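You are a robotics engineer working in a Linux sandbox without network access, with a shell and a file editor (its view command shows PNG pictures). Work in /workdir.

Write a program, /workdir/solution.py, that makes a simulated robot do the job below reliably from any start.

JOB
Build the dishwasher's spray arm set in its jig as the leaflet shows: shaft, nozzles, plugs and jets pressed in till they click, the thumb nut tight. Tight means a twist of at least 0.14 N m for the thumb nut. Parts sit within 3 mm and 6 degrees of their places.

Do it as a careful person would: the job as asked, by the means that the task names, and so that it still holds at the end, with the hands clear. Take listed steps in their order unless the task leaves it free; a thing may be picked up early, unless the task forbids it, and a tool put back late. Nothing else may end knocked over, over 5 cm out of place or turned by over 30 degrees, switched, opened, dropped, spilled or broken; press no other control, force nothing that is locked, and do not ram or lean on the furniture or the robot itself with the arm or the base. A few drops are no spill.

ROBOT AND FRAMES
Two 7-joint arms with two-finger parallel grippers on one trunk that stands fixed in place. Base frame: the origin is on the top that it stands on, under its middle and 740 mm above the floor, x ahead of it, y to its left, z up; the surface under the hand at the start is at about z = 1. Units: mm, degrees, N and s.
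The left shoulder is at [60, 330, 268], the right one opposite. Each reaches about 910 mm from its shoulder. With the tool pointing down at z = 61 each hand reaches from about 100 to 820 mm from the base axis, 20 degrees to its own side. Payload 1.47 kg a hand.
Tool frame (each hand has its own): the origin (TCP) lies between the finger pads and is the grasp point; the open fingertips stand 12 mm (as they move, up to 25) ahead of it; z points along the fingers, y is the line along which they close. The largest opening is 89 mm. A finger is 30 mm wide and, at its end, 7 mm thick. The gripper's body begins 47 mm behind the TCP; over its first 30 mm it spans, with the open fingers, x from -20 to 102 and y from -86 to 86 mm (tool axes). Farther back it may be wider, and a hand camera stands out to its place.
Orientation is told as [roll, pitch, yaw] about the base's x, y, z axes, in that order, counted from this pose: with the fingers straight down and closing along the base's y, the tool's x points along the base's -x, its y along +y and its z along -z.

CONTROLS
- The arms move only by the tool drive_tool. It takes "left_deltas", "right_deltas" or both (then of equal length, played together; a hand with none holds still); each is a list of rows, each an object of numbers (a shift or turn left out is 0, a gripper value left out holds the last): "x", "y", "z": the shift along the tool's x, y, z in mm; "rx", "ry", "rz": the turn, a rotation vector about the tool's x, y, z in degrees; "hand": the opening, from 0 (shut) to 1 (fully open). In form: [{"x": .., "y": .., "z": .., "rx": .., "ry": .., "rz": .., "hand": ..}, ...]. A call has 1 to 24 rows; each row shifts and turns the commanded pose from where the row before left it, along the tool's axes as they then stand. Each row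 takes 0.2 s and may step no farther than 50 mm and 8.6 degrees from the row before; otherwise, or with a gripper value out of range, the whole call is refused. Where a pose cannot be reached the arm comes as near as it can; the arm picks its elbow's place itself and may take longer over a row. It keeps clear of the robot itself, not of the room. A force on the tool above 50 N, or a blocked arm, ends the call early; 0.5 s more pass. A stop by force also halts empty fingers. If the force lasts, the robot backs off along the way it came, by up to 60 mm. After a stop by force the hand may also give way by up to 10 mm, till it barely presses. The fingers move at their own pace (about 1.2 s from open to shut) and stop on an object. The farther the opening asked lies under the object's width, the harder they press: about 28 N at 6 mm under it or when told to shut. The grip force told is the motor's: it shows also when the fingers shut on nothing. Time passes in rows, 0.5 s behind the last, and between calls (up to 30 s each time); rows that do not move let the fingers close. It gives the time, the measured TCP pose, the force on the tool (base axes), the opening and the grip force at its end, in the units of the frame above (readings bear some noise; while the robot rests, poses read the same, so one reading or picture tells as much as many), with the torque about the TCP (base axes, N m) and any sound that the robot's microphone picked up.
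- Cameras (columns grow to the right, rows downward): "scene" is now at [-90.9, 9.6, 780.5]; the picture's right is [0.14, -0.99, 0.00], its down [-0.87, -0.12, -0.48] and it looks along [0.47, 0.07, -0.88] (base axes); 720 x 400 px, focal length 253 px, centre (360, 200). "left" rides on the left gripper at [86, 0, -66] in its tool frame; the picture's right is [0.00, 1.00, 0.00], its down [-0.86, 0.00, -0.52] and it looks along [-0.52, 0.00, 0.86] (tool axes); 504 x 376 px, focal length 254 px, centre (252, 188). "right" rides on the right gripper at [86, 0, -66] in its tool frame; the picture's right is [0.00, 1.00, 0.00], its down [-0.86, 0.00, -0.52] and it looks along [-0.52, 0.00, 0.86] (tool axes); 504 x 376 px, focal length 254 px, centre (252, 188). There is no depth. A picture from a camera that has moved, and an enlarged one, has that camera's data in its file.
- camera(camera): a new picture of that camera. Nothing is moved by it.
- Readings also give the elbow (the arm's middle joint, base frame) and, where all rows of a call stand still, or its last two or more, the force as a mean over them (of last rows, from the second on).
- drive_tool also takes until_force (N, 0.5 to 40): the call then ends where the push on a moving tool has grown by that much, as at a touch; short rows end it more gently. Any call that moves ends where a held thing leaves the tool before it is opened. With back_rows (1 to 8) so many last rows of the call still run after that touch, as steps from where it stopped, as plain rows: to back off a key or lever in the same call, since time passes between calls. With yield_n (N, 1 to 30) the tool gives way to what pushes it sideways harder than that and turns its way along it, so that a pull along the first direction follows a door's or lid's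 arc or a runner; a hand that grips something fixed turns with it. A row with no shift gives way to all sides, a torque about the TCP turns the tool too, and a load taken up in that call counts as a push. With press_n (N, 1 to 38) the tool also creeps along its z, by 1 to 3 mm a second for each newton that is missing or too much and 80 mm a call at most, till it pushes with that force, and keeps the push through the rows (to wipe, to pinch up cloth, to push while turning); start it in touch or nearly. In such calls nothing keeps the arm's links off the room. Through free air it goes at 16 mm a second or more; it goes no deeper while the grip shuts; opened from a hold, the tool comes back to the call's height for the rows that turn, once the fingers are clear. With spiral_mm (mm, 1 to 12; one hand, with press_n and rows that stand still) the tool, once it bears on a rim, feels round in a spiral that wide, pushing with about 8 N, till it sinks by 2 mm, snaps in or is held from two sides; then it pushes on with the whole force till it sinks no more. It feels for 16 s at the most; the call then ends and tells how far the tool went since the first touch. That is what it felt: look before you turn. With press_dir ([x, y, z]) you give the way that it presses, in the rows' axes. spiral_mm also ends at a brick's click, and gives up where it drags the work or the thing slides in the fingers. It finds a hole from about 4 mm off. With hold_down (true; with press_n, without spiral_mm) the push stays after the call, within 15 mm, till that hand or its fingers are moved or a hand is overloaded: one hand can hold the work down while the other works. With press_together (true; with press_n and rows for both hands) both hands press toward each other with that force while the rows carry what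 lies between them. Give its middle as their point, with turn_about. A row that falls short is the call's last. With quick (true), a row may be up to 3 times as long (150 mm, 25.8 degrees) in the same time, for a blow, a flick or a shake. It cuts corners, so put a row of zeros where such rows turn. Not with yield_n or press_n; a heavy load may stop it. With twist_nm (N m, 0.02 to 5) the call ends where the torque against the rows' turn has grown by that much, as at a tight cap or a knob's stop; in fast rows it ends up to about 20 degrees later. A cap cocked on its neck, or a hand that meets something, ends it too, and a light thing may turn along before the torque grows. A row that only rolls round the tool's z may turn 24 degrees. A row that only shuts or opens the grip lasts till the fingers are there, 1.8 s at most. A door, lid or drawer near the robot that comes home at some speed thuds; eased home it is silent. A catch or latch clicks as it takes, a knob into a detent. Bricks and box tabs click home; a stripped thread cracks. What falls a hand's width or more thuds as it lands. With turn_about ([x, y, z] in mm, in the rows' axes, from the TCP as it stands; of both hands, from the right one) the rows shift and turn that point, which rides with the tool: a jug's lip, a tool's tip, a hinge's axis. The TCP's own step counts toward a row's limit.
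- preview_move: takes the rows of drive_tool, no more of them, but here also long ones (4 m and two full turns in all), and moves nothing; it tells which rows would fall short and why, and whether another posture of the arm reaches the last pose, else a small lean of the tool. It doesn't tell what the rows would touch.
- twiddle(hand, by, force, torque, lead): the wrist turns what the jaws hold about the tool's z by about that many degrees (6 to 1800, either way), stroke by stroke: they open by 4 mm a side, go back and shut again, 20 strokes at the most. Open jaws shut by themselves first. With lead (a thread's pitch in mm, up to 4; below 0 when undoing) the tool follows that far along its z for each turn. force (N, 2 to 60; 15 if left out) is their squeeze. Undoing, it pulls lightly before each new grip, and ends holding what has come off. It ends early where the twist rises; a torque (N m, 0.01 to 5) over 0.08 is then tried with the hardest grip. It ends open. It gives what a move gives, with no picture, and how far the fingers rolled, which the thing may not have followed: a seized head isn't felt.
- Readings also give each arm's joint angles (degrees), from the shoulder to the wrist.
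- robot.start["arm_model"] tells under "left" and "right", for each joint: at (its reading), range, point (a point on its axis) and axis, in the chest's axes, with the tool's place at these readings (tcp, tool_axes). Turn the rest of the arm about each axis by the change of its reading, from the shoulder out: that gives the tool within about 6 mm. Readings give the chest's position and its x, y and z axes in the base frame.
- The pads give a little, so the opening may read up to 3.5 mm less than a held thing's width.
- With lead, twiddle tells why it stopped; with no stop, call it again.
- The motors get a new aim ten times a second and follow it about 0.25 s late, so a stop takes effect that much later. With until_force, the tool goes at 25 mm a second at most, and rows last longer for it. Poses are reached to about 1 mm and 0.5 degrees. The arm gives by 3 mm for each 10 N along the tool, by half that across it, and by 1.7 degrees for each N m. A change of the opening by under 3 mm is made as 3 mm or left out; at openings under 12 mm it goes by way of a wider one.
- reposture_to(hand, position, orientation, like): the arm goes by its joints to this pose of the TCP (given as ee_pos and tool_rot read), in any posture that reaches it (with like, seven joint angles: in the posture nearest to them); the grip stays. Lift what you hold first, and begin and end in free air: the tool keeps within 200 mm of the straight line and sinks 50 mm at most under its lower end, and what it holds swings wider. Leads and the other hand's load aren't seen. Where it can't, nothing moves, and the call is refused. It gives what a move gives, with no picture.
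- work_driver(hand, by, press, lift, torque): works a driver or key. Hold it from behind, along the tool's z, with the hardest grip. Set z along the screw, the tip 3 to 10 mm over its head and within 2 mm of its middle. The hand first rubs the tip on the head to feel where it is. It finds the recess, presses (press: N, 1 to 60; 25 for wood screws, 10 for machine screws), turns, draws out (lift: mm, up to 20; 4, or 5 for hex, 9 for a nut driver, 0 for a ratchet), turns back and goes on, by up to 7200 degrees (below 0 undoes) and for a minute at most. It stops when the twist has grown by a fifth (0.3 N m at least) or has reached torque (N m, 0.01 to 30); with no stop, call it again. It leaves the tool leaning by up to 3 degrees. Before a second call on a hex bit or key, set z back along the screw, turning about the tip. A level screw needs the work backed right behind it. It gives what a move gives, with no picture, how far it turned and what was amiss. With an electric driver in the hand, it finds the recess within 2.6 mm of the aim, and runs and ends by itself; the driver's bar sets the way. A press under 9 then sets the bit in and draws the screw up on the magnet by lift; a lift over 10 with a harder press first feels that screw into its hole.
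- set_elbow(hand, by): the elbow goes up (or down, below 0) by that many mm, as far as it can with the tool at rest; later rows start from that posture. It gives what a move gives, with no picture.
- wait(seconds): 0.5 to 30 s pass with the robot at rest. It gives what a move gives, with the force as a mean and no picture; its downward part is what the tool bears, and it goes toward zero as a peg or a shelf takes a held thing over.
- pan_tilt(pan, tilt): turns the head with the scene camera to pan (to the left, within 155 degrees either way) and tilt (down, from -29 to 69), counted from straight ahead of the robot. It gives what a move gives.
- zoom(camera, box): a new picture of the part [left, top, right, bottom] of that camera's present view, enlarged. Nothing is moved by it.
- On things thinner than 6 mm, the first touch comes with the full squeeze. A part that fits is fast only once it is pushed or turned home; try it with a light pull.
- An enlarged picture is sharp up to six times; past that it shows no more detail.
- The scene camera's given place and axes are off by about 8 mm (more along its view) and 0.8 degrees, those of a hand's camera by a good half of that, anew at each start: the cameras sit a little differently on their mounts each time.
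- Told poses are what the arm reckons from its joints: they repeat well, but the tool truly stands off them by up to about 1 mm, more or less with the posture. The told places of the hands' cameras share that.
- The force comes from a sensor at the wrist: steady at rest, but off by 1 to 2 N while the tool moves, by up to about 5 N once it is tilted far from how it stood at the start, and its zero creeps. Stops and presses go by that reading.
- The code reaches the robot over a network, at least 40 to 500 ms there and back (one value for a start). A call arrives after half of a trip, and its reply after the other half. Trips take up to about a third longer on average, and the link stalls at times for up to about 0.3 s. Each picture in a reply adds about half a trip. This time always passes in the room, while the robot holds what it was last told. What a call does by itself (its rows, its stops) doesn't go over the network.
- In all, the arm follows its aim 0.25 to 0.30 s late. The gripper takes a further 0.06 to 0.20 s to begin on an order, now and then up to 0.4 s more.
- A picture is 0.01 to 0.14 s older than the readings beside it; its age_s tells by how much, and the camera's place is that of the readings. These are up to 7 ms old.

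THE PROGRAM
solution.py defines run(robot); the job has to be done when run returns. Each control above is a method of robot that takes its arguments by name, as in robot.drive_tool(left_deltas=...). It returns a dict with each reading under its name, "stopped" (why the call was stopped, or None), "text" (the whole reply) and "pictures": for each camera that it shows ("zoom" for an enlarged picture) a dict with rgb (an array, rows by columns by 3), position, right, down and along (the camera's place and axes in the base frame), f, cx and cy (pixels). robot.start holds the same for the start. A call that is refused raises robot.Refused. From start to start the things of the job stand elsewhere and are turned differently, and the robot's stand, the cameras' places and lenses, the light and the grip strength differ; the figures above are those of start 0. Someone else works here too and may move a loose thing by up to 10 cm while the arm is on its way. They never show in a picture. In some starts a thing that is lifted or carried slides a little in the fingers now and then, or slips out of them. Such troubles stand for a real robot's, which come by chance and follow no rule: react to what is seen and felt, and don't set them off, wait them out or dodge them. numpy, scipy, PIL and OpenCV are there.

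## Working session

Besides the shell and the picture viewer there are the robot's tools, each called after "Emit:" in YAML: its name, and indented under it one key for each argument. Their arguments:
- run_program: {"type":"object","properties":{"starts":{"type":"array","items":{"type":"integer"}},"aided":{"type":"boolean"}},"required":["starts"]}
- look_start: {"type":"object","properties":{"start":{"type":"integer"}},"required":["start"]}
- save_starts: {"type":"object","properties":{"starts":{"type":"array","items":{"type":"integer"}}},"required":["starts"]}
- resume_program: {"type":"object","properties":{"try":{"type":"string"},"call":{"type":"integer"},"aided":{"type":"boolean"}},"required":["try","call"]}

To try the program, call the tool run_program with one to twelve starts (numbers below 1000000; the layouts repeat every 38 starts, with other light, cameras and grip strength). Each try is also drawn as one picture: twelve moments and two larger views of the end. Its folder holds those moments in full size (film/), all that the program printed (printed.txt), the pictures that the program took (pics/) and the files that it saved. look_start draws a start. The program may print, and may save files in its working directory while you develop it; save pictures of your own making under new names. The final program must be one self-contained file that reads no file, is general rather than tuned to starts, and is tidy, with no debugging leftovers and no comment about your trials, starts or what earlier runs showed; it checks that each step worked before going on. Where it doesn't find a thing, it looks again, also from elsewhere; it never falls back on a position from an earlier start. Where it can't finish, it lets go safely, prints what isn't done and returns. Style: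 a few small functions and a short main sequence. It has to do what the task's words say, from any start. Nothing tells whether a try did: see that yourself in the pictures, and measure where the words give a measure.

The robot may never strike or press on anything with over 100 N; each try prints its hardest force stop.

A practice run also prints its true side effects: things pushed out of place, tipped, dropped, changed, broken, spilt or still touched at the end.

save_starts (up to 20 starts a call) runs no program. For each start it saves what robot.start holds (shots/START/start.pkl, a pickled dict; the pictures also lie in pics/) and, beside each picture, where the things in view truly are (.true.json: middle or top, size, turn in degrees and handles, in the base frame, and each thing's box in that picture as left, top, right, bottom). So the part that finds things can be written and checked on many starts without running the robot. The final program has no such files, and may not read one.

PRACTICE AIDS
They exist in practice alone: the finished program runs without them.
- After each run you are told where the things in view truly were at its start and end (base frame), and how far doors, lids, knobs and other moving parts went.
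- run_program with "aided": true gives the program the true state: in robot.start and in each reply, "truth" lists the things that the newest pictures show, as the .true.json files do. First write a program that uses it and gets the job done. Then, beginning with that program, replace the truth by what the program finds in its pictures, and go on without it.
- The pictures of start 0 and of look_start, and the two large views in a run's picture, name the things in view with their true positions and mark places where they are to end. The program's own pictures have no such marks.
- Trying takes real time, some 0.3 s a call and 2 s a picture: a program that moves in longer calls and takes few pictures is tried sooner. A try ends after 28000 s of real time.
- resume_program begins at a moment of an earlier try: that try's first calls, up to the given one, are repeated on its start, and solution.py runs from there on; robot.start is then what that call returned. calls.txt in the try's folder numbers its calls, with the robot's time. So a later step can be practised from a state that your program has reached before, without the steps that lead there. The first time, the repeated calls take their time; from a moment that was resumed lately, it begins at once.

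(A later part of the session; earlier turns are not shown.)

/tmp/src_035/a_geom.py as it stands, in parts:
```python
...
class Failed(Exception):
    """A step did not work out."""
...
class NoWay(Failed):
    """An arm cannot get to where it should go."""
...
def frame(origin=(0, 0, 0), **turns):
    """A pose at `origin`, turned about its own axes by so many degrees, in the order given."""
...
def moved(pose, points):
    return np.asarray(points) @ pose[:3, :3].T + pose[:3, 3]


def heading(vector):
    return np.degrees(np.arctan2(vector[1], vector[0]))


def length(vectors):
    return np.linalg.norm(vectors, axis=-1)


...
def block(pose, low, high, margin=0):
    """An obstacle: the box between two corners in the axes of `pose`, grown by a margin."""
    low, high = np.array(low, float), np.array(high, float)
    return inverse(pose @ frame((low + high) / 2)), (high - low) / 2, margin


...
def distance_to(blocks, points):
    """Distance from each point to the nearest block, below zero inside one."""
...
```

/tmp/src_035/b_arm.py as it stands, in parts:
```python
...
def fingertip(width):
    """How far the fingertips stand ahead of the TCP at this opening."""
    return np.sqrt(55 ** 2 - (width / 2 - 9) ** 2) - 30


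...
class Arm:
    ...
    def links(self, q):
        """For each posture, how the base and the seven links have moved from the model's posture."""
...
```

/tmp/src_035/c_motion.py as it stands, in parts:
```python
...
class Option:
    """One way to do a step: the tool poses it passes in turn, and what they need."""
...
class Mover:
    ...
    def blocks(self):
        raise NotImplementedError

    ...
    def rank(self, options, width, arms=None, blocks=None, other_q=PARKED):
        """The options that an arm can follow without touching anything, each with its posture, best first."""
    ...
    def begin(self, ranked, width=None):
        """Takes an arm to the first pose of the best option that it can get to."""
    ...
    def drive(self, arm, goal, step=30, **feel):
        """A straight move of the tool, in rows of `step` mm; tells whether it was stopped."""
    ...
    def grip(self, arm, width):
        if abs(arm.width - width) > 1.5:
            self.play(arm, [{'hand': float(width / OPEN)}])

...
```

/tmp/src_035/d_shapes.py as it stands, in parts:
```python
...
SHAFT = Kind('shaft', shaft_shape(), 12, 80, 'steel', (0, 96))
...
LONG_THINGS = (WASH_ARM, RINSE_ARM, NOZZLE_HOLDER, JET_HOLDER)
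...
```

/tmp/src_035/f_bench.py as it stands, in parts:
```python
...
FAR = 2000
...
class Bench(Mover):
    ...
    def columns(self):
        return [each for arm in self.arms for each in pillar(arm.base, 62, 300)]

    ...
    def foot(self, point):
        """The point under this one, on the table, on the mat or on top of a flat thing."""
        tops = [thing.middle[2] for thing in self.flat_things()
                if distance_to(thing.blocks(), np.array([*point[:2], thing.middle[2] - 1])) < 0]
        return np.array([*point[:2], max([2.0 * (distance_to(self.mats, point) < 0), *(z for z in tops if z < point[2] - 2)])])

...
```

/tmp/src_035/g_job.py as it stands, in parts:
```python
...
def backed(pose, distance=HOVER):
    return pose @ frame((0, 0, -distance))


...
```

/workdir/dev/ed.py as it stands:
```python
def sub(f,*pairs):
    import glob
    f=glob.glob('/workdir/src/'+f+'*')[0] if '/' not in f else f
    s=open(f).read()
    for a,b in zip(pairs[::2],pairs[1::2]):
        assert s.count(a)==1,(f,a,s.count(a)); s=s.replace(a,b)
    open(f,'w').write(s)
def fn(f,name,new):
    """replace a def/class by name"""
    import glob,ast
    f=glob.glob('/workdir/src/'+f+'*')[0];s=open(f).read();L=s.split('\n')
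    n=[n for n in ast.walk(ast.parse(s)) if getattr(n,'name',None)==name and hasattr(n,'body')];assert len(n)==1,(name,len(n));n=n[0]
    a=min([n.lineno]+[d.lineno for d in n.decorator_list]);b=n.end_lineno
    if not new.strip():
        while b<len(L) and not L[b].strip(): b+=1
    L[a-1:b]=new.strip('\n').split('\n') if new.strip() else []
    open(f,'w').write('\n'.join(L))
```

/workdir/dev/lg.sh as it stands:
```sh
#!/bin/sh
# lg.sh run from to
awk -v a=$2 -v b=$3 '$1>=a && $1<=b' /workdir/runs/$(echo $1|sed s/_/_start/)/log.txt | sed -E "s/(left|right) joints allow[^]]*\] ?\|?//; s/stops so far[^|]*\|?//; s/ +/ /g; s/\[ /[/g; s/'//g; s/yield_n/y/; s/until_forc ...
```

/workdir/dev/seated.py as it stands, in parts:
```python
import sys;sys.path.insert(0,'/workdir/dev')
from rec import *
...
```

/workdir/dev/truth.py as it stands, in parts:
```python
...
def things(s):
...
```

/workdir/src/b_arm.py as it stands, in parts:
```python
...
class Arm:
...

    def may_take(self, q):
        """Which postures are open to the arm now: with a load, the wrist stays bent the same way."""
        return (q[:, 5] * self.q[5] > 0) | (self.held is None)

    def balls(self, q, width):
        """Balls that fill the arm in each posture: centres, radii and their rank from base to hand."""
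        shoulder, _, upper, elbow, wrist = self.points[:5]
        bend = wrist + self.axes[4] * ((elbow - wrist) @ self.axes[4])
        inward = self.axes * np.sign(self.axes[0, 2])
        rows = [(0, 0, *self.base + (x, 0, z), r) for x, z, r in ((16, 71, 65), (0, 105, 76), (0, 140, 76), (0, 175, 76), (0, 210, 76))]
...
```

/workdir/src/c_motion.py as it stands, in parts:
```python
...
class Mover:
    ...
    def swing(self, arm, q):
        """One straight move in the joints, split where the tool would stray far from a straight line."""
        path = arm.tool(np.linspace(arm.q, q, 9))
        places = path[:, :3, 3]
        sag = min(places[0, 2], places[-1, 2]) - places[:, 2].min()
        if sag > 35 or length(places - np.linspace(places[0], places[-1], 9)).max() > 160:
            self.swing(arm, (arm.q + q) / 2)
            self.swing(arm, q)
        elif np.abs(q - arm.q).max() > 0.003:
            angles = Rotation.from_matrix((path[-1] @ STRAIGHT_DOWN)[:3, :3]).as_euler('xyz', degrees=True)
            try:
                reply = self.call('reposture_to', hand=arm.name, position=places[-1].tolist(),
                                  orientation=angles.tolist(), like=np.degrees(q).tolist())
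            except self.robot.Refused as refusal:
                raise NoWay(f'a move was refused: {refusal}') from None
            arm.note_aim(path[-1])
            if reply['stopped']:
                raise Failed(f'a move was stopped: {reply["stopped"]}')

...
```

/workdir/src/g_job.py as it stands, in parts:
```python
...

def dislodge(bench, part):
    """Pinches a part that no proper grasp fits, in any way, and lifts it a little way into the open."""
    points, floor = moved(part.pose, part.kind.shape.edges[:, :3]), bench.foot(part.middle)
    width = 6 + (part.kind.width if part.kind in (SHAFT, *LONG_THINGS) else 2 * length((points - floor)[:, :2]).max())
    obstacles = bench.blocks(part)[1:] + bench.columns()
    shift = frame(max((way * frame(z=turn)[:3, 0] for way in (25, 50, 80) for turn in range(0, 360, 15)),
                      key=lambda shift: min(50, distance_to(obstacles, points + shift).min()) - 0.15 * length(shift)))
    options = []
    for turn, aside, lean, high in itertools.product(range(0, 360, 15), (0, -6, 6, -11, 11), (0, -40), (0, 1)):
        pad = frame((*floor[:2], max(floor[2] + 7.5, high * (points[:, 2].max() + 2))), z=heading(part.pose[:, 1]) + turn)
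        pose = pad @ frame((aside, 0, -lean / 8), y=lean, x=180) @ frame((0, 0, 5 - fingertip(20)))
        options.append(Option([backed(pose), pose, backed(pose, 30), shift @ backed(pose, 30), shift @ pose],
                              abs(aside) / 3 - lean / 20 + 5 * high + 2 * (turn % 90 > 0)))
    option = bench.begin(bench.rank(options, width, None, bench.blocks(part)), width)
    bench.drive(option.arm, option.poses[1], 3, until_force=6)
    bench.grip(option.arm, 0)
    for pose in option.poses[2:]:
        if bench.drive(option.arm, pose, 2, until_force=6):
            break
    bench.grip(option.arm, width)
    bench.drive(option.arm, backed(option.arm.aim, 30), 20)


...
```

```bash
cd /workdir && cat > /tmp/e.py <<'E'
import sys;sys.path.insert(0,'/workdir/dev')
from ed import *
fn('b_','may_take','''
    def may_take(self, q):
        """Which postures are open to the arm now.

        The wrist keeps off the base's axis, where the elbow strays from its place; with a load it stays bent the same way.
        """
        wrist = self.links(q)[:, 4, :2] @ (*self.points[4], 1)
        return (length(wrist - self.base[:2]) > 148) & ((q[:, 5] * self.q[5] > 0) | (self.held is None))
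''')
sub('c_',"raise Failed(f'a move was stopped: {reply[\"stopped\"]}')","raise NoWay(f'a move was stopped: {reply[\"stopped\"]}')")
fn('g_','dislodge','''
def way_out(bench, points):
    """The shift that takes these points into the open, not far and over nothing tall."""
    obstacles = [*bench.blocks()[1:], *bench.columns(), block(np.eye(4), (-FAR, -FAR, 0), (40, FAR, 20))]

    def merit(shift):
        lifted = points + np.linspace(0.2 * shift, shift, 8)[:, None] + (0, 0, 30)
        room = min(60, distance_to(obstacles, points + shift).min()) + 3 * min(12, distance_to(obstacles, lifted).min())
        return room - 0.12 * length(shift) + 2 * bench.whim * bench.random.random()

    return frame(max((way * frame(z=turn)[:3, 0] for way in (25, 50, 80, 120, 170) for turn in range(0, 360, 15)), key=merit))


def dislodge(bench, part):
    """Pinches a part that no proper grasp fits, in any way, and lifts it into the open."""
    points, floor = moved(part.pose, part.kind.shape.edges[:, :3]), bench.foot(part.middle)
    width = 6 + (part.kind.width if part.kind in (SHAFT, *LONG_THINGS) else 2 * length((points - floor)[:, :2]).max())
    bench.things.remove(part)
    shift, options = way_out(bench, points[::5]), []
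    for turn, aside, lean, high in itertools.product(range(0, 360, 15), (0, -6, 6, -11, 11), (0, -40), (0, 1)):
        pad = frame((*floor[:2], max(floor[2] + 7.5, high * (points[:, 2].max() + 2))), z=heading(part.pose[:, 1]) + turn)
        pose = pad @ frame((aside, 0, -lean / 8), y=lean, x=180) @ frame((0, 0, 5 - fingertip(20)))
        options.append(Option([backed(pose), pose, backed(pose, 30), shift @ backed(pose, 30), shift @ pose],
                              abs(aside) / 3 - lean / 20 + 5 * high + 2 * (turn % 90 > 0)))
    option = bench.begin(bench.rank(options, width), width)
    bench.drive(option.arm, option.poses[1], 3, until_force=6)
    bench.grip(option.arm, 0)
    for pose in option.poses[2:]:
        if bench.drive(option.arm, pose, 2, until_force=6):
            break
    bench.grip(option.arm, width)
    bench.drive(option.arm, backed(option.arm.aim, 30), 20)
''')
E
grep -l DISLODGE runs/0[23]*/log.txt | while read f; do echo $f $(grep DISLODGE $f | awk '{print $1}' | head -4); done; grep -n -E "PRINT|DISLODGE|PUTDOWN|STOCK|SEARCH|MOUNT thumb" runs/035_start149/log.txt | cut -c1-150
```

```text
runs/029_start13/log.txt 718
runs/029_start15/log.txt 644 664 687 710
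runs/029_start24/log.txt 581 643 798
runs/029_start32/log.txt 427 433
runs/031_start3/log.txt 392
runs/035_start131/log.txt 420 437 452 471
runs/035_start144/log.txt 242
3:   5   10.7 STOCK
53: 145  294.6   PUTDOWN right bush 24
77: 183  371.6 PRINT Setback: the wash arm slipped out of the fingers
84: 196  401.2   PUTDOWN right wash arm 0
91: 209  429.1   PUTDOWN right wash arm 0
98: 222  457.2   PUTDOWN right wash arm 0
105: 235  491.8   PUTDOWN right wash arm 0
112: 248  525.3   PUTDOWN right wash arm 0
119: 261  554.1   PUTDOWN right wash arm 0
126: 274  581.5   PUTDOWN right wash arm 12
187: 395  792.0   PUTDOWN left nozzle 24
353: 715 1310.9 MOUNT thumb nut (0.0, 0.0, 108.0)
359: 723 1325.1 PRINT Setback: the thumb nut slipped out of the fingers
366: 737 1350.8 PRINT Setback: the thumb nut is not where it was seen
372: 754 1385.3 SEARCH [367.2 278.8  14. ] thumb nut
373: 756 1387.8 SEARCH [367.6 378.8  14. ] thumb nut
374: 758 1391.4 SEARCH [366.7 178.8  14. ] thumb nut
375: 760 1394.9 SEARCH [368.1 478.8  14. ] thumb nut
376: 762 1397.5 SEARCH [331.  650.9  18. ] thumb nut
377: 764 1399.9 SEARCH [431.  650.3  18. ] thumb nut
378: 767 1407.0 SEARCH [326.3 -65.1  18. ] thumb nut
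379: 769 1409.8 SEARCH [426.3 -65.6  18. ] thumb nut
380: 772 1415.9 SEARCH [367.2 278.8  72. ] thumb nut
381: 774 1418.4 SEARCH [367.6 378.8  72. ] thumb nut
382: 776 1421.7 SEARCH [366.7 178.8  72. ] thumb nut
383: 778 1424.6 SEARCH [368.1 478.8  72. ] thumb nut
384: 780 1427.0 SEARCH [367.2 278.8 112. ] thumb nut
385: 782 1430.2 SEARCH [367.6 378.8 112. ] thumb nut
386: 784 1433.8 SEARCH [366.7 178.8 112. ] thumb nut
387: 786 1437.5 SEARCH [368.1 478.8 112. ] thumb nut
389: 791 1441.1 STOCK
406: 835 1536.3 PRINT Setback: the thumb nut is not where it was seen
412: 855 1580.5 SEARCH [367.2 278.8  14. ] thumb nut
413: 857 1583.7 SEARCH [367.6 378.8  14. ] thumb nut
414: 859 1587.5 SEARCH [366.7 178.8  14. ] thumb nut
415: 861 1590.8 SEARCH [368.1 478.8  14. ] thumb nut
416: 863 1593.6 SEARCH [331.  650.9  18. ] thumb nut
417: 865 1596.5 SEARCH [431.  650.3  18. ] thumb nut
418: 868 1602.8 SEARCH [326.3 -65.1  18. ] thumb nut
419: 870 1605.8 SEARCH [426.3 -65.6  18. ] thumb nut
420: 873 1612.9 SEARCH [367.2 278.8  72. ] thumb nut
421: 875 1615.8 SEARCH [367.6 378.8  72. ] thumb nut
422: 877 1619.7 SEARCH [366.7 178.8  72. ] thumb nut
423: 879 1623.7 SEARCH [368.1 478.8  72. ] thumb nut
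424: 881 1626.6 SEARCH [367.2 278.8 112. ] thumb nut
425: 883 1630.7 SEARCH [367.6 378.8 112. ] thumb nut
426: 886 1637.6 SEARCH [366.7 178.8 112. ] thumb nut
427: 889 1644.0 SEARCH [368.1 478.8 112. ] thumb nut
435: 905 1675.7 PRINT Setback: the thumb nut is not where it was seen
442: 928 1725.5 SEARCH [367.2 278.8  14. ] thumb nut
443: 931 1731.5 SEARCH [367.6 378.8  14. ] thumb nut
444: 934 1738.1 SEARCH [366.7 178.8  14. ] thumb nut
445: 937 1744.5 SEARCH [368.1 478.8  14. ] thumb nut
446: 939 1748.0 SEARCH [331.  650.9  18. ] thumb nut
447: 941 1750.7 SEARCH [431.  650.3  18. ] thumb nut
448: 944 1757.0 SEARCH [326.3 -65.1  18. ] thumb nut
449: 946 1760.0 SEARCH [426.3 -65.6  18. ] thumb nut
450: 949 1766.8 SEARCH [367.2 278.8  72. ] thumb nut
451: 951 1769.4 SEARCH [367.6 378.8  72. ] thumb nut
452: 953 1773.2 SEARCH [366.7 178.8  72. ] thumb nut
453: 955 1776.1 SEARCH [368.1 478.8  72. ] thumb nut
454: 957 1779.4 SEARCH [367.2 278.8 112. ] thumb nut
455: 959 1782.2 SEARCH [367.6 378.8 112. ] thumb nut
456: 961 1785.3 SEARCH [366.7 178.8 112. ] thumb nut
457: 963 1789.1 SEARCH [368.1 478.8 112. ] thumb nut
459: 965 1791.7 STOCK
472:1008 1885.3   PUTDOWN left thumb nut 121
479:1023 1920.2   PUTDOWN right thumb nut 64
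```

```bash
cd /workdir && python3 /tmp/e.py; sh dev/lg.sh 035_149 172 300 150 | grep -v "drive . \[" ; echo; sh dev/lg.sh 035_149 715 1010 170 | grep -E "thumb nut\[|PRINT|refresh"
```

```text
 175 358.4 locate True 0.56 0.56 [-1. -1. 0.] r[0. 0. 0.] at [370.2 328.5 42. ]
 175 358.4 is_in True 0.83 [-0.5 0.1 0.1] r[-0.5 0.2 -0. ]
 175 358.4 MOUNT wash arm (0.0, 0.0, 38.0)
 179 363.6 refresh left True wash arm[260 329 23]t0 [-0.4 2. 0.9]
 181 367.8 drive l {uf: 8} [260.4 329.1 38.1] [-0.1 -0.1 90. ] F [0.5 -0.4 0.1] w 64.0 0 
 183 371.6 PRINT Setback: the wash arm slipped out of the fingers
 187 379.2 scan right [284. 297. 238.] pics 1 wash arm[251 330 22]t0
 192 393.4 refresh right True wash arm[253 331 21]t0 [2.5 1.7 -1.1]
 194 397.8 drive r {uf: 8} [253.6 331.3 35.7] [0. 0.1 -90.4] F [0.3 0.5 -0.4] w 64.0 0 
 196 401.2 PUTDOWN right wash arm 0
 199 411.6 drive r {uf: 3} [253.5 331.3 36.1] [0. 0.2 -90.4] F [-0.2 0.4 0.3] w 50.0 23 st 23: FORCE
 205 421.1 refresh right True wash arm[253 331 21]t0 [-0.2 0.1 0. ]
 207 425.5 drive r {uf: 8} [253.7 331.4 36.2] [0. 0.1 -90.4] F [0.1 0.4 -0.3] w 63.6 0 
 209 429.1 PUTDOWN right wash arm 0
 212 439.2 drive r {uf: 3} [253.6 331.6 36.2] [0. 0.2 -90.4] F [0.3 1.1 -0.6] w 50.0 24 st 23: FORCE
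 218 449.3 refresh right True wash arm[253 331 21]t0 [-0.3 -0.1 0. ]
 220 453.6 drive r {uf: 8} [252.9 331.3 36.1] [-0.1 0.1 -90.4] F [-0.1 0.3 -0.2] w 63.6 0 
 222 457.2 PUTDOWN right wash arm 0
 225 473.5 drive r {uf: 3} [253.2 332.1 35.8] [-0.1 0. -90.4] F [0.4 0.7 -0.4] w 50.0 24 st 23: FORCE
 231 483.8 refresh right True wash arm[253 332 21]t0 [-0.3 -0.3 -0. ]
 233 488.1 drive r {uf: 8} [255. 331.6 28.7] [-6. 0.2 -90.4] F [-0.3 0.8 -0.1] w 63.6 0 
 235 491.8 PUTDOWN right wash arm 0
 238 507.1 drive r {uf: 3} [253.1 332.5 30.6] [-0.1 0. -90.4] F [0.4 0. -0.3] w 51.2 23 st 16: FORCE
 244 517.4 refresh right True wash arm[253 333 21]t0 [0.2 0.4 -2.4]
 246 521.7 drive r {uf: 8} [255.2 332.6 28.8] [-6.1 0. -90.9] F [0.3 0.6 -0.3] w 64.0 0 
 248 525.3 PUTDOWN right wash arm 0
 251 536.3 drive r {uf: 3} [253. 332.7 30.9] [-0.2 0.1 -91. ] F [0.1 0. 0.3] w 51.2 23 st 20: FORCE
 257 546.3 refresh right True wash arm[253 333 21]t0 [0. 0.2 -2.4]
 259 550.7 drive r {uf: 8} [254.4 333.1 29.3] [-5.9 0.3 -91.4] F [0.1 -0.1 -0.3] w 64.0 0 
 261 554.1 PUTDOWN right wash arm 0
 264 563.5 drive r {uf: 3} [253.1 333.2 31.8] [0.1 0.1 -91.4] F [0. 0. 0.] w 51.2 24 st 18: FORCE
 270 573.7 refresh right True wash arm[253 333 21]t0 [0.2 -0.3 -2.1]
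 272 578.1 drive r {uf: 8} [252.8 329.6 32.8] [0.2 12.1 -91.3] F [0. 0.6 0.1] w 63.6 0 
 274 581.5 PUTDOWN right wash arm 12
 278 595.1 drive r {uf: 3} [171.6 -80.3 33.2] [0. 11.7 58.7] F [0.3 1. -0.2] w 50.0 24 st 18: FORCE
 285 608.0 refresh left True wash arm[171 -81 21]t0 [0.8 2.1 0.1]
 287 612.4 drive l {uf: 8} [170.7 -80.8 36. ] [0. -0.2 58.4] F [0.2 -0.5 0.1] w 64.0 0 
 292 619.5 hold 0.72 [-0.2 0.3 -0. ] r[-0. 0.2 0.1] at [-0. 0.3 34.9]
 292 619.5 locate True 0.53 0.54 [-1.2 -1.1 0. ] r[0. 0. 0.2] at [369. 327.4 52. ]
 293 619.5 locate True 0.61 0.6 [-0.2 0.1 0. ] r[0. 0. 0.] at [368.8 327.5 52. ]
 294 622.0 home [369. 327.4 86.9] now [369.6 327.7 181.5]
 295 623.5 drive l {uf: 6} [369.1 327.4 174.8] [0.2 -0.2 89.8] F [0.2 -0.4 -1.2] w 50.0 24 
 296 629.1 drive l {y: 1, uf: 7} [368.8 328.2 148.8] [0.2 -0.2 89.9] F [0.5 -0.1 -1.2] w 50.0 24 
 297 633.4 drive l {y: 2, uf: 8} [368.5 328.4 94.4] [0.2 -0.3 89.9] F [0.7 1.7 -0.7] w 50.0 24 

 719 1317.7 refresh left True thumb nut[525 50 11]t0 [-0.9 2.1 0. ]
 723 1325.1 PRINT Setback: the thumb nut slipped out of the fingers
 728 1329.5 scan left [550. 52. 238.] pics 3 thumb nut[517 94 11]t179
 733 1344.5 refresh right False thumb nut[517 94 11]t179 [0. 0. 0.]
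 737 1350.8 refresh right False thumb nut[517 94 11]t179 [0. 0. 0.]
 737 1350.8 PRINT Setback: the thumb nut is not where it was seen
 827 1519.7 scan right [545. -2. 239.] pics 2 thumb nut[515 95 11]t179
 831 1528.5 refresh right False thumb nut[515 95 11]t179 [0. 0. 0.]
 835 1536.3 refresh right False thumb nut[515 95 11]t179 [0. 0. 0.]
 835 1536.3 PRINT Setback: the thumb nut is not where it was seen
 892 1647.4 scan left [376. 97. 239.] pics 2 thumb nut[520 95 11]t179
 897 1661.3 refresh right True thumb nut[518 95 11]t1 [-2.6 -0. 0. ]
 902 1671.7 refresh left False thumb nut[518 95 11]t1 [0. 0. 0.]
 905 1675.7 refresh left False thumb nut[518 95 11]t1 [0. 0. 0.]
 905 1675.7 PRINT Setback: the thumb nut is not where it was seen
 981 1824.3 scan left [536. 37. 239.] pics 3 thumb nut[520 95 11]t179
1004 1878.0 refresh left True thumb nut[518 96 11]t179 [-2.5 1.5 0. ]
```

```bash
cd /workdir && cat src/d_shapes.py src/e_vision.py
```

```text
# ---------------------------------------------------------------- shapes

def line_edges(corners, spacing):
    """Points along a line of corners, each with its direction."""
    rows = []
    for a, b in itertools.pairwise(np.array(corners, float)):
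        count = max(1, round(length(b - a) / spacing))
        rows += [(*a + (b - a) * (i + 0.5) / count, *(b - a) / length(b - a)) for i in range(count)]
    return np.array(rows)


def circle_edges(radius, z, x=0, y=0, spacing=1.5):
    angles = np.linspace(0, 2 * np.pi, round(2 * np.pi * radius / spacing), endpoint=False)
    return np.array([(x + radius * c, y + radius * s, z, -s, c, 0) for c, s in zip(np.cos(angles), np.sin(angles))])


def rectangle_edges(x, y, z, spacing):
    return line_edges([(x, y, z), (-x, y, z), (-x, -y, z), (x, -y, z), (x, y, z)], spacing)


class Shape:
    """The edges by which a thing is known in a picture.

    `side` and `bore` are the (radius, height) corners of a turned part; `boxes` hide what is behind them;
    `bulk` lists the boxes that the arms keep out of.
    """

    def __init__(self, edges=(), side=(), bore=(), boxes=(), middle=None, bulk=()):
        self.side, self.bore = np.reshape(side, (-1, 2)), np.reshape(bore, (-1, 2))
        self.edges = np.vstack([*edges, *(circle_edges(*corner) for corner in (*side, *bore))])
        self.boxes = [block(np.eye(4), *corners) for corners in boxes]
        self.height = self.edges[:, 2].max()
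        self.middle = (0, 0, (self.edges[:, 2].min() + self.height) / 2 if middle is None else middle)
        self.extent = 60 if len(side) else 300
        self.bulk = [*boxes, *bulk]
        if len(side):
            radius = self.side[:, 0].max()
            self.bulk.append(((-radius, -radius, 0), (radius, radius, self.height)))

    def underside(self, tilt):
        """How far its lowest point is above its origin when it is tilted about its y axis."""
        return (self.edges[:, :3] @ frame(y=tilt)[2, :3]).min(initial=0)

    def inside(self, points):
        inside = distance_to(self.boxes, points) < -0.1
        if len(self.side):
            radius, z = length(points[..., :2]), points[..., 2]
            outer = np.interp(z, self.side[:, 1], self.side[:, 0], 0, 0)
            inner = np.interp(z, self.bore[:, 1], self.bore[:, 0], -1, -1) if len(self.bore) else -1
            inside |= (inner + 0.05 < radius) & (radius < outer - 0.05)
        return inside

    def seen_from(self, eye):
        """The edges and outlines in view from a point in the thing's own axes."""
        edges = [self.edges]
        for (r0, z0), (r1, z1) in itertools.pairwise(self.side):
            if z1 - z0 > 1.5:
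                cosine = (r0 + (r1 - r0) * (eye[2] - z0) / (z1 - z0)) / (length(eye[:2]) + 1e-6)
                for angle in np.arctan2(eye[1], eye[0]) + np.arccos(cosine) * np.array((1, -1)) if abs(cosine) < 1 else ():
                    c, s = np.cos(angle), np.sin(angle)
                    edges.append(line_edges([(r0 * c, r0 * s, z0), (r1 * c, r1 * s, z1)], 1 + self.height / 80))
        edges = np.vstack(edges)
        rays = (eye - edges[:, :3]) / length(eye - edges[:, :3])[:, None]
        steps = np.linspace(0.7, np.sqrt(1.5 * self.height), 24)[:, None, None] ** 2
        return edges[~self.inside(edges[:, :3] + steps * rays).any(0)]


def finger_shape(width):
    """The borders of both pads against the background, in tool axes."""
    tip, edges = fingertip(width), []
    for y in (-width / 2 - 0.75, width / 2 + 0.75):
        edges += [line_edges([(-15, y, tip - 34), (-15, y, tip - 5)], 1), line_edges([(-10, y, tip), (10, y, tip)], 1)]
    return Shape(edges)


def bar_shape(border, holes, height):
    """A flat thing along its y axis, known by its top: a quarter of its border and its holes (x, y, radius)."""
    mirrors = list(itertools.product((1, -1), repeat=2))
    edges = [line_edges([(a * x, b * y, height) for x, y in border], 4) for a, b in mirrors]
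    edges += [circle_edges(r, height, x, y, 2) for x, y, r in {(a * x, b * y, r) for x, y, r in holes for a, b in mirrors}]
    across, along = np.transpose(border)
    ends = np.linspace(0, along[-1], 4)
    return Shape(edges, bulk=[((-x, -y, 0), (x, y, height)) for x, y in zip(np.interp(ends, along, across), ends[1:])])


def jig_shape():
    edges = [rectangle_edges(38, 220, 14, 6), rectangle_edges(24, 24, 26, 2), rectangle_edges(15.5, 15.5, 26, 2)]
    edges += [circle_edges(5, 14.5, x, y, 2) for x in (-28, 28) for y in (-100, 100)]
    return Shape(edges, boxes=JIG_BOXES, middle=14)


def shaft_shape():
    edges = [rectangle_edges(14.6, 14.6, 0, 1.5), rectangle_edges(14.3, 14.3, 20, 1.5)]
    edges += [line_edges([(x, y, 0), (x, y, 20)], 1.5) for x in (-14.6, 14.6) for y in (-14.6, 14.6)]
    return Shape(edges, [(6, 20), (6, 106), (4, 108), (4, 121.5), (3, 123)],
                 boxes=[((-14.6, -14.6, 0), (14.6, 14.6, 20))], middle=15)


@dataclass(eq=False)
class Kind:
    """A kind of thing: it is `width` wide between the fingers, whose tips go down to `grip` over its foot."""
    name: str
    shape: Shape
    width: float = 0
    grip: float = 0
    colour: str = 'steel'
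    rests: tuple = (0,)
    count: int = 1

    @property
    def symmetry(self):
        """The least turn about its axis that makes no difference."""
        return 180 if not len(self.shape.side) else 90 if self.shape.boxes else 1


JIG_BOXES = [((-40, -222, 0), (40, 222, 14)), ((-24, -24, 14), (24, 24, 26)),
             ((-24, 168, 14), (24, 180, 63)), ((-24, -180, 14), (24, -168, 63)),
             ((-17.5, 204, 14), (17.5, 216, 107)), ((-17.5, -216, 14), (17.5, -204, 107))]
JIG = Kind('jig', jig_shape())
LEAFLET = Kind('leaflet', Shape([line_edges([(0, -210, 120), (0, -210, 0), (0, 210, 0), (0, 210, 120)], 6)],
                                middle=0, bulk=[((-3, -214, 0), (200, 214, 302))]))
NOZZLE_HOLDER = Kind('nozzle holder', bar_shape([(45, 0), (45, 85), (40, 90), (0, 90)], [(22.5, 22.5, 5), (22.5, 67.5, 5)], 16))
JET_HOLDER = Kind('jet holder', bar_shape([(20, 0), (20, 85), (15, 90), (0, 90)], [(0, 22.5, 4), (0, 67.5, 4)], 16))
WASH_ARM = Kind('wash arm', bar_shape([(25, 0), (25, 22), (14.7, 183), (9, 190), (0, 190)],
                                      [(0, 0, 6.5), (0, 45, 5), (0, 85, 5), (0, 125, 5), (0, 167, 7)], 20), 50, 12)
RINSE_ARM = Kind('rinse arm', bar_shape([(14.5, 0), (14.5, 20), (8.5, 214), (5, 220), (0, 220)],
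                                        [(0, 0, 6.5), (0, 75, 4), (0, 165, 4)], 16), 29, 4)
SHAFT = Kind('shaft', shaft_shape(), 12, 80, 'steel', (0, 96))
RING = Kind('seal ring', Shape((), [(14.1, 0.4), (14.1, 7.6)], [(6.4, 1), (6.4, 7), (7.4, 8)]), 28, 2.5, 'red', (0, 90))
BUSH = Kind('bush', Shape((), [(11.9, 0.4), (11.9, 9.6)], [(6.4, 1), (6.4, 9), (7.4, 10)]), 24, 3, 'white', (0, 90), 2)
SLEEVE = Kind('sleeve', Shape((), [(10.7, 0.2), (10.7, 23.8)], [(6.4, 1), (6.4, 23), (7.4, 24)]), 22, 9, 'black', (0, 90))
NUT = Kind('thumb nut', Shape((), [(10.5, 0), (10.5, 5), (14.7, 5), (14.7, 15.8), (13.8, 17.2)], [(4.2, 0), (4.2, 17.2)]), 30, 6, 'steel', (0, 90, 180))
PLUG = Kind('plug', Shape((), [(5.2, 0), (6.7, 1.6), (6.7, 7.8), (10.25, 7.8), (10.25, 19.7), (8.45, 22)]), 20.7, 13, 'black', (0, 60, 90, 180), 2)
NOZZLE = Kind('nozzle', Shape((), [(3.2, 0), (4.7, 1.6), (4.7, 8), (8, 8), (8, 18.7), (5.6, 22)], [(3.25, 22)]), 16, 12, 'blue', (0, 65, 90, 129, 180), 6)
JET = Kind('jet', Shape((), [(2.2, 0), (3.7, 1.6), (3.7, 8), (7, 8), (7, 17.3), (4.6, 21)], [(1.9, 21)]), 14, 11.5, 'brass', (0, 65, 90, 129, 180), 4)
LONG_THINGS = (WASH_ARM, RINSE_ARM, NOZZLE_HOLDER, JET_HOLDER)
STEMMED, STEM = (PLUG, NOZZLE, JET), 8
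SMALL_PARTS = (SHAFT, RING, BUSH, SLEEVE, NUT, *STEMMED)


# ---------------------------------------------------------------- seeing

MOUNT = frame((86.4, 0, -66.4), z=90, x=-31.1)
WIDE = np.array([504, 376])


def sample(image, pixels):
    if not pixels.size:
        return np.zeros(pixels.shape[:-1] + image.shape[2:])
    flat = pixels.reshape(-1, pixels.shape[-2], 2).astype(np.float32)
    return cv2.remap(image, flat, None, cv2.INTER_LINEAR).reshape(pixels.shape[:-1] + image.shape[2:])


class Picture:
    """A hand camera's picture with the camera's pose."""

    def __init__(self, arm, data):
        told = frame(data['position'])
        told[:3, :3] = np.transpose([data['right'], data['down'], data['along']])
        told[:3, 3] += (arm.pose - told @ inverse(MOUNT))[:3, 3]
        self.tool, self.pose = told @ inverse(MOUNT), told @ arm.camera_error
        self.eye, self.to_camera = self.pose[:3, 3], inverse(self.pose)
        self.f, self.centre = data['f'], np.array([data['cx'], data['cy']]) - 0.5
        self.rgb = np.minimum(np.asarray(data['rgb'], np.float32) / arm.cast, 255)
        self.clear, self.screens = np.ones(self.rgb.shape[:2], np.float32), []
        balls = finger_balls(arm.width)
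        for side, (a, b) in itertools.product((-1, 1), ((0, 9), (7, 12))):
            corners = balls[a:b, None, :3] + balls[a:b, None, 3:] * list(itertools.product((-1, 1), repeat=3))
            self.cover(self.clear, moved(self.tool, corners.reshape(-1, 3) * (1, side, 1)))
        self.slopes, self.grain = slopes(self.rgb, 1.0 if self.f > 400 else 0.6)

    def project(self, points):
        local = moved(self.to_camera, points)
        return local[..., :2] / np.maximum(local[..., 2:], 5) * self.f + self.centre

    def scale(self, points):
        """Pixels to a millimetre at these points."""
        return self.f / np.maximum(moved(self.to_camera, points)[..., 2], 5)

    def ground(self, pixels, z):
        """The points at height z that the pixels show."""
        flat = (pixels - self.centre) / self.f
        rays = flat @ self.pose[:3, :2].T + self.pose[:3, 2]
        return self.eye + rays * (z - self.eye[2]) / np.minimum(rays[..., 2:], -1e-3)

    def cover(self, mask, points):
        cv2.fillConvexPoly(mask, cv2.convexHull(self.project(points).round().astype(np.int32)), 0)

    def masked(self, blocks, z):
        """The same picture, less those places at height z that the blocks hide."""
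        other = copy.copy(self)
        pixels = np.mgrid[1.5:WIDE[0]:4, 1.5:WIDE[1]:4].T
        behind = hidden(blocks, self.eye, self.ground(pixels, z)).astype(np.float32)
        other.clear = self.clear * (cv2.resize(behind, WIDE) < 0.5)
        return other

    def behind(self, blocks):
        """The same picture, in which no edge is sought that the blocks hide."""
        other = copy.copy(self)
        other.screens = blocks
        return other

    def unmasked(self):
        """The same picture, with the fingers left in."""
        other = copy.copy(self)
        other.clear = np.ones_like(self.clear)
        return other

    def outline(self, shape, pose):
        """A posed shape's edges in view: their own points, their pixels and the normals there."""
        edges = shape.seen_from(moved(inverse(pose), self.eye))
        edges = edges[~hidden(self.screens, self.eye, moved(pose, edges[:, :3]))]
        pixels = self.project(moved(pose, edges[:, :3]))
        along = self.project(moved(pose, edges[:, :3] + 0.1 * edges[:, 3:])) - pixels
        keep = np.unique((pixels / self.scale(moved(pose, shape.middle))).round(), axis=0, return_index=True)[1]
        return edges[keep, :3], pixels[keep], (along[:, ::-1] * (1, -1) / (length(along)[:, None] + 1e-9))[keep]

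    def edges_near(self, shape, pose, reach):
        """For each point of the outline in the clear, the likeliest edge within `reach` mm and its strength."""
        points, pixels, normals = self.outline(shape, pose)
        keep = sample(self.clear, pixels) > 0.99
        if not keep.any():
            return points[keep], pixels[keep], normals[keep], np.zeros(0)
        points, pixels, normals = points[keep], pixels[keep], normals[keep]
        stride = np.maximum(reach * self.scale(moved(pose, points)), 2.5)[:, None] * normals / 15
        steps = np.arange(-15, 16)[:, None]
        slope = sample(self.slopes, pixels + steps[..., None] * stride)
        across = (slope[..., :2] * doubled(normals)).sum(-1)
        strength, power = across / (slope[..., 2] + self.grain), np.sqrt(np.abs(across + slope[..., 2]))
        peak = (power > np.roll(power, 1, 0)) & (power >= np.roll(power, -1, 0)) & (np.abs(steps) < 15)
        merit = peak * np.maximum(strength, 0) * power ** 0.3 * np.exp(-(steps / 14) ** 2)
        found = pixels + steps[merit.argmax(0)] * stride
        low, top, high = np.sqrt(sample(self.slopes, found + np.array([-1, 0, 1])[:, None, None] * normals)[..., 2])
        found += np.clip((high - low) / np.maximum(2 * (2 * top - low - high), 1e-6), -0.5, 0.5)[:, None] * normals
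        return points, found, normals, (strength * (merit > 0))[merit.argmax(0), np.arange(len(points))]


def doubled(normals):
    """Directions with their angle doubled, so that opposite ones are alike."""
    return np.stack([normals[:, 0] ** 2 - normals[:, 1] ** 2, 2 * normals[:, 0] * normals[:, 1]], -1)


def slopes(rgb, blur):
    """Per pixel the gradient's doubled direction and its power, and the power that mere grain has."""
    smooth = cv2.GaussianBlur(rgb, (0, 0), blur)
    light = 32 * (cv2.GaussianBlur(rgb, (0, 0), 6 * blur) + 30)
    x, y = cv2.Scharr(smooth, -1, 1, 0) / light, cv2.Scharr(smooth, -1, 0, 1) / light
    xx, yy, xy = (x * x).sum(2), (y * y).sum(2), (x * y).sum(2)
    return np.dstack([xx - yy, 2 * xy, xx + yy]), 6 * np.percentile(xx + yy, 40) + 5e-5


def fit(shape, pose, pictures, slack, reach, axes=None):
    """Fits a shape to the edges in the pictures; gives its pose and the share of its outline that was found.

    `slack` tells how freely it may shift along and turn about `axes`: unless given, the base's at its middle.
    """
    axes = frame(moved(pose, shape.middle)) if axes is None else axes
    local, change = inverse(axes) @ pose, np.zeros(6)

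    def posed(change):
        return axes @ nudge(change * slack) @ local

    def misses(change):
        pose = posed(change)
        return np.concatenate([((picture.project(moved(pose, points)) - pixels) * normals).sum(1)
                               for picture, (points, pixels, normals, _) in zip(pictures, found)])

    for span in np.geomspace(reach, 0.5, 3 + int(reach) // 2):
        found = [picture.edges_near(shape, posed(change), span) for picture in pictures]
        strength = np.concatenate([each[3] for each in found])
        if len(strength) < 15:
            return pose, 0
        scale = np.concatenate([picture.scale(moved(pose, each[0])) for picture, each in zip(pictures, found)])
        jacobian = np.transpose([(misses(change + 0.01 * unit) - misses(change)) / 0.01 for unit in np.eye(6)])
        for tolerance in (span, span / 2, span / 3, span / 3):
            miss = misses(change)
            weighted = jacobian.T * strength / (1 + (miss / np.maximum(tolerance * scale, 0.5)) ** 2) / 4
            change -= np.linalg.solve(weighted @ jacobian + np.eye(6), weighted @ miss + change)
    return posed(change), np.mean(strength * np.exp(-(misses(change) / np.maximum(0.55 * scale, 1)) ** 2))


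def match(picture, guesses, span):
    """Slides each guess (shape, pose, ...) by up to `span` mm over the table to where its edges agree best.

    Gives (agreement, shape, pose, ...) for each, best first.
    """
    centre = np.median([moved(pose, shape.middle) for shape, pose, *_ in guesses], 0)
    cell, templates = max(0.6, 1 / picture.scale(centre), span / 250), []
    for shape, pose, *_ in guesses:
        _, pixels, normals = picture.outline(shape, pose)
        spots = picture.ground(pixels, centre[2])[:, :2]
        along = picture.ground(pixels + normals[:, ::-1] * (0.1, -0.1), centre[2])[:, :2] - spots
        cells = ((spots - centre[:2]) / cell).round().astype(int)
        keep = length(cells) * cell < shape.extent
        templates.append((cells[keep], -doubled(along / (length(along)[:, None] + 1e-9))[keep]))
    half, slide = max(np.abs(cells).max(initial=1) for cells, _ in templates), int(span / cell)
    steps = cell * np.arange(-half - slide, half + slide + 1)
    pixels = picture.project(centre + np.stack(np.meshgrid(steps, steps, 0), -1)[:, :, 0])
    rgb = cv2.GaussianBlur(picture.rgb, (0, 0), 0.4 * cell * picture.scale(centre))
    slope, grain = slopes(sample(rgb, pixels), 0.7)
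    clear = cv2.erode(sample(picture.clear, pixels), np.ones((5, 5)))
    field, results = slope[..., :2] * (clear / (slope[..., 2] + 3 * grain))[..., None], []
    for (shape, pose, *rest), (cells, directions) in zip(guesses, templates):
        template = np.zeros((2 * half + 1, 2 * half + 1, 2), np.float32)
        np.add.at(template, tuple(cells.T[::-1] + half), directions / (len(cells) + 30))
        _, agreement, _, (x, y) = cv2.minMaxLoc(cv2.matchTemplate(field, template, cv2.TM_CCORR))
        results.append((agreement, shape, frame(((x - slide) * cell, (y - slide) * cell, 0)) @ pose, *rest))
    return sorted(results, key=lambda result: -result[0])


def calibrate(arm, shots):
    """Finds how the camera really sits on the hand, and its colour cast, from the open grey fingers in its pictures.

    Gives the share of the fingers' outline that was found.
    """
    arm.camera_error, arm.cast = np.eye(4), 1
    picture = Picture(arm, dict(shots[0], rgb=np.mean([shot['rgb'] for shot in shots], 0))).unmasked()
    pads, axes = finger_shape(arm.width), picture.tool @ frame((0, 0, fingertip(arm.width)))
    axes[:3, :3] = picture.pose[:3, :3]
    guesses = [(pads, frame(axes[:3, 2] * depth) @ picture.tool) for depth in range(-20, 21, 2)]
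    fits = [fit(pads, guess[2], [picture], (9, 9, 9, 0, 0, 1.5), 2, axes) for guess in match(picture, guesses, 25)]
    seen, support = max(fits, key=lambda result: result[1])
    faces = itertools.product(range(-10, 11), (-arm.width / 2, arm.width / 2), fingertip(arm.width) - np.arange(5, 30))
    grey = sample(picture.rgb, picture.project(moved(seen, list(faces)))).mean(0)
    arm.camera_error, arm.cast = picture.to_camera @ picture.tool @ inverse(seen) @ picture.pose, grey / grey.mean()
    return support


def coloured(rgb, colour):
    """Which pixels may be of this colour, in any light."""
    r, g, b = np.moveaxis(rgb, -1, 0) + 6
    return {'steel': r < 1.5 * b,
            'blue': (b > 1.35 * r) & (b > 1.15 * g),
            'brass': (r > 1.5 * b) & (g > 1.3 * b) & (r > 0.95 * g),
            'red': (r > 1.5 * g) & (r > 1.5 * b) & (g < 1.3 * b),
            'black': (r + g + b < 330) & (np.ptp(rgb, axis=-1) < 10 + 0.12 * g) & (g < 0.54 * (r + b) + 2),
            'white': (r + g + b > 200) & (np.ptp(rgb, axis=-1) < 0.3 * g)}[colour]


def has_colour(picture, kind, pose):
    """Whether enough of a posed part has the colour of its kind."""
    pixels = picture.outline(kind.shape, pose)[1]
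    pixels = 0.8 * pixels + 0.2 * pixels.mean(0)
    return np.mean(coloured(sample(picture.rgb, pixels), kind.colour) * sample(picture.clear, pixels)) > 0.28


def rest_pose(kind, foot, turn, tilt):
    """The pose of a part that rests, turned and tilted like this, with its middle over a point."""
    pose = frame(foot, z=turn, y=tilt)
    pose[:2, 3] -= (pose[:3, :3] @ kind.shape.middle)[:2]
    return raised(pose, -kind.shape.underside(tilt))


def resting(kind, foot, slope):
    """The poses in which a part can come to rest over a point; on a thing with holes it may stand or lean in one."""
    holes = kind in STEMMED and foot[2] > 15
    for tilt in (*kind.rests, 30) if holes else kind.rests:
        turns = range(0, 360, 12) if tilt % 180 else [0]
        for turn in range(0, 360 if tilt else 90, 5) if kind is SHAFT else turns:
            yield raised(rest_pose(kind, foot, turn, tilt), -STEM * (holes and not tilt))
            if any(slope) and not tilt:
                yield frame((*foot[:2], 1.5), x=6 * slope[0], y=6 * slope[1], z=turn)


def identify(pictures, foot, kinds, span=14, slope=(0, 0)):
    """The part that the last close picture shows within `span` mm of a point: its support, kind and pose.

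    Earlier pictures of it help to tell which way it lies.
    """
    *earlier, picture = pictures
    near = picture.project(foot + (0, 0, 10) + np.mgrid[-span:span, -span:span, :1].T[0])
    results = [(0, 0, None, None)]
    for kind in kinds:
        if np.sum(coloured(sample(picture.rgb, near), kind.colour) * sample(picture.clear, near)) < 30:
            continue
        guesses = match(picture, [(kind.shape, pose) for pose in resting(kind, foot, slope)], span)
        tried = []
        for agreement, shape, pose in guesses:
            tried.append(round(pose[2, 2], 2))
            if (agreement > max(0.12, 0.6 * guesses[0][0]) and (len(tried) < 5 or tried.count(tried[-1]) == 1)
                    and has_colour(picture, kind, pose)):
                pose, support = fit(shape, pose, [picture], (3, 3, 0, *1 + 4 * np.abs(slope), 8), 1.5)
                support *= 1 if kind in STEMMED else 0.82 if abs(pose[2, 2]) > 0.9 else 0.68
                total = support + sum(fit(shape, pose, [other], (1, 1, 0, 0, 0, 2), 2.5)[1] for other in earlier)
                results.append((total, support, kind, pose))
    return max(results, key=lambda result: result[0])[1:]


def seek(picture, shape, poses, span, least=0.62):
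    """Finds a long thing within `span` mm of one of the poses; gives its pose, or None if it is not in plain view."""
    results = [(least, None)]
    for agreement, _, guess in match(picture, [(shape, pose) for pose in poses], span)[:3]:
        pose, _ = fit(shape, guess, [picture], (5, 5, 0, 0, 0, 3), 4)
        if sample(picture.clear, picture.outline(shape, pose)[1]).mean() > 0.6:
            _, support = fit(shape, pose, [picture], (3, 3, 2, 1, 1, 1), 3)
            results.append((max(support, (support + agreement) / 2), pose))
    return max(results, key=lambda result: result[0])[1]


def blobs(picture):
    """Points over the table where something small has edges on all sides, the plainest first."""
    field = picture.slopes[..., :2] / (picture.slopes[..., 2:] + 2 * picture.grain)
    pixels, sides = np.mgrid[:WIDE[0], :WIDE[1]].T, []
    scale = picture.scale(picture.ground(pixels, 12))[..., None]
    for angle in np.radians(range(0, 360, 30)):
        way = np.array([np.cos(angle), np.sin(angle)])
        edge = cv2.GaussianBlur(np.maximum(field @ doubled(way[None])[0], 0) ** 2, (0, 0), 1.4)
        sides.append(np.max([sample(edge, pixels + radius * scale * way) for radius in range(5, 20, 2)], 0))
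    closed = cv2.GaussianBlur(np.sort(sides, 0)[:5].mean(0), (0, 0), 2) * picture.clear
    rows, columns = np.nonzero((closed == ndimage.maximum_filter(closed, 13)) & (closed > 0.06))
    order = np.argsort(-closed[rows, columns])
    return picture.ground(np.transpose([columns, rows])[order], 12)
```

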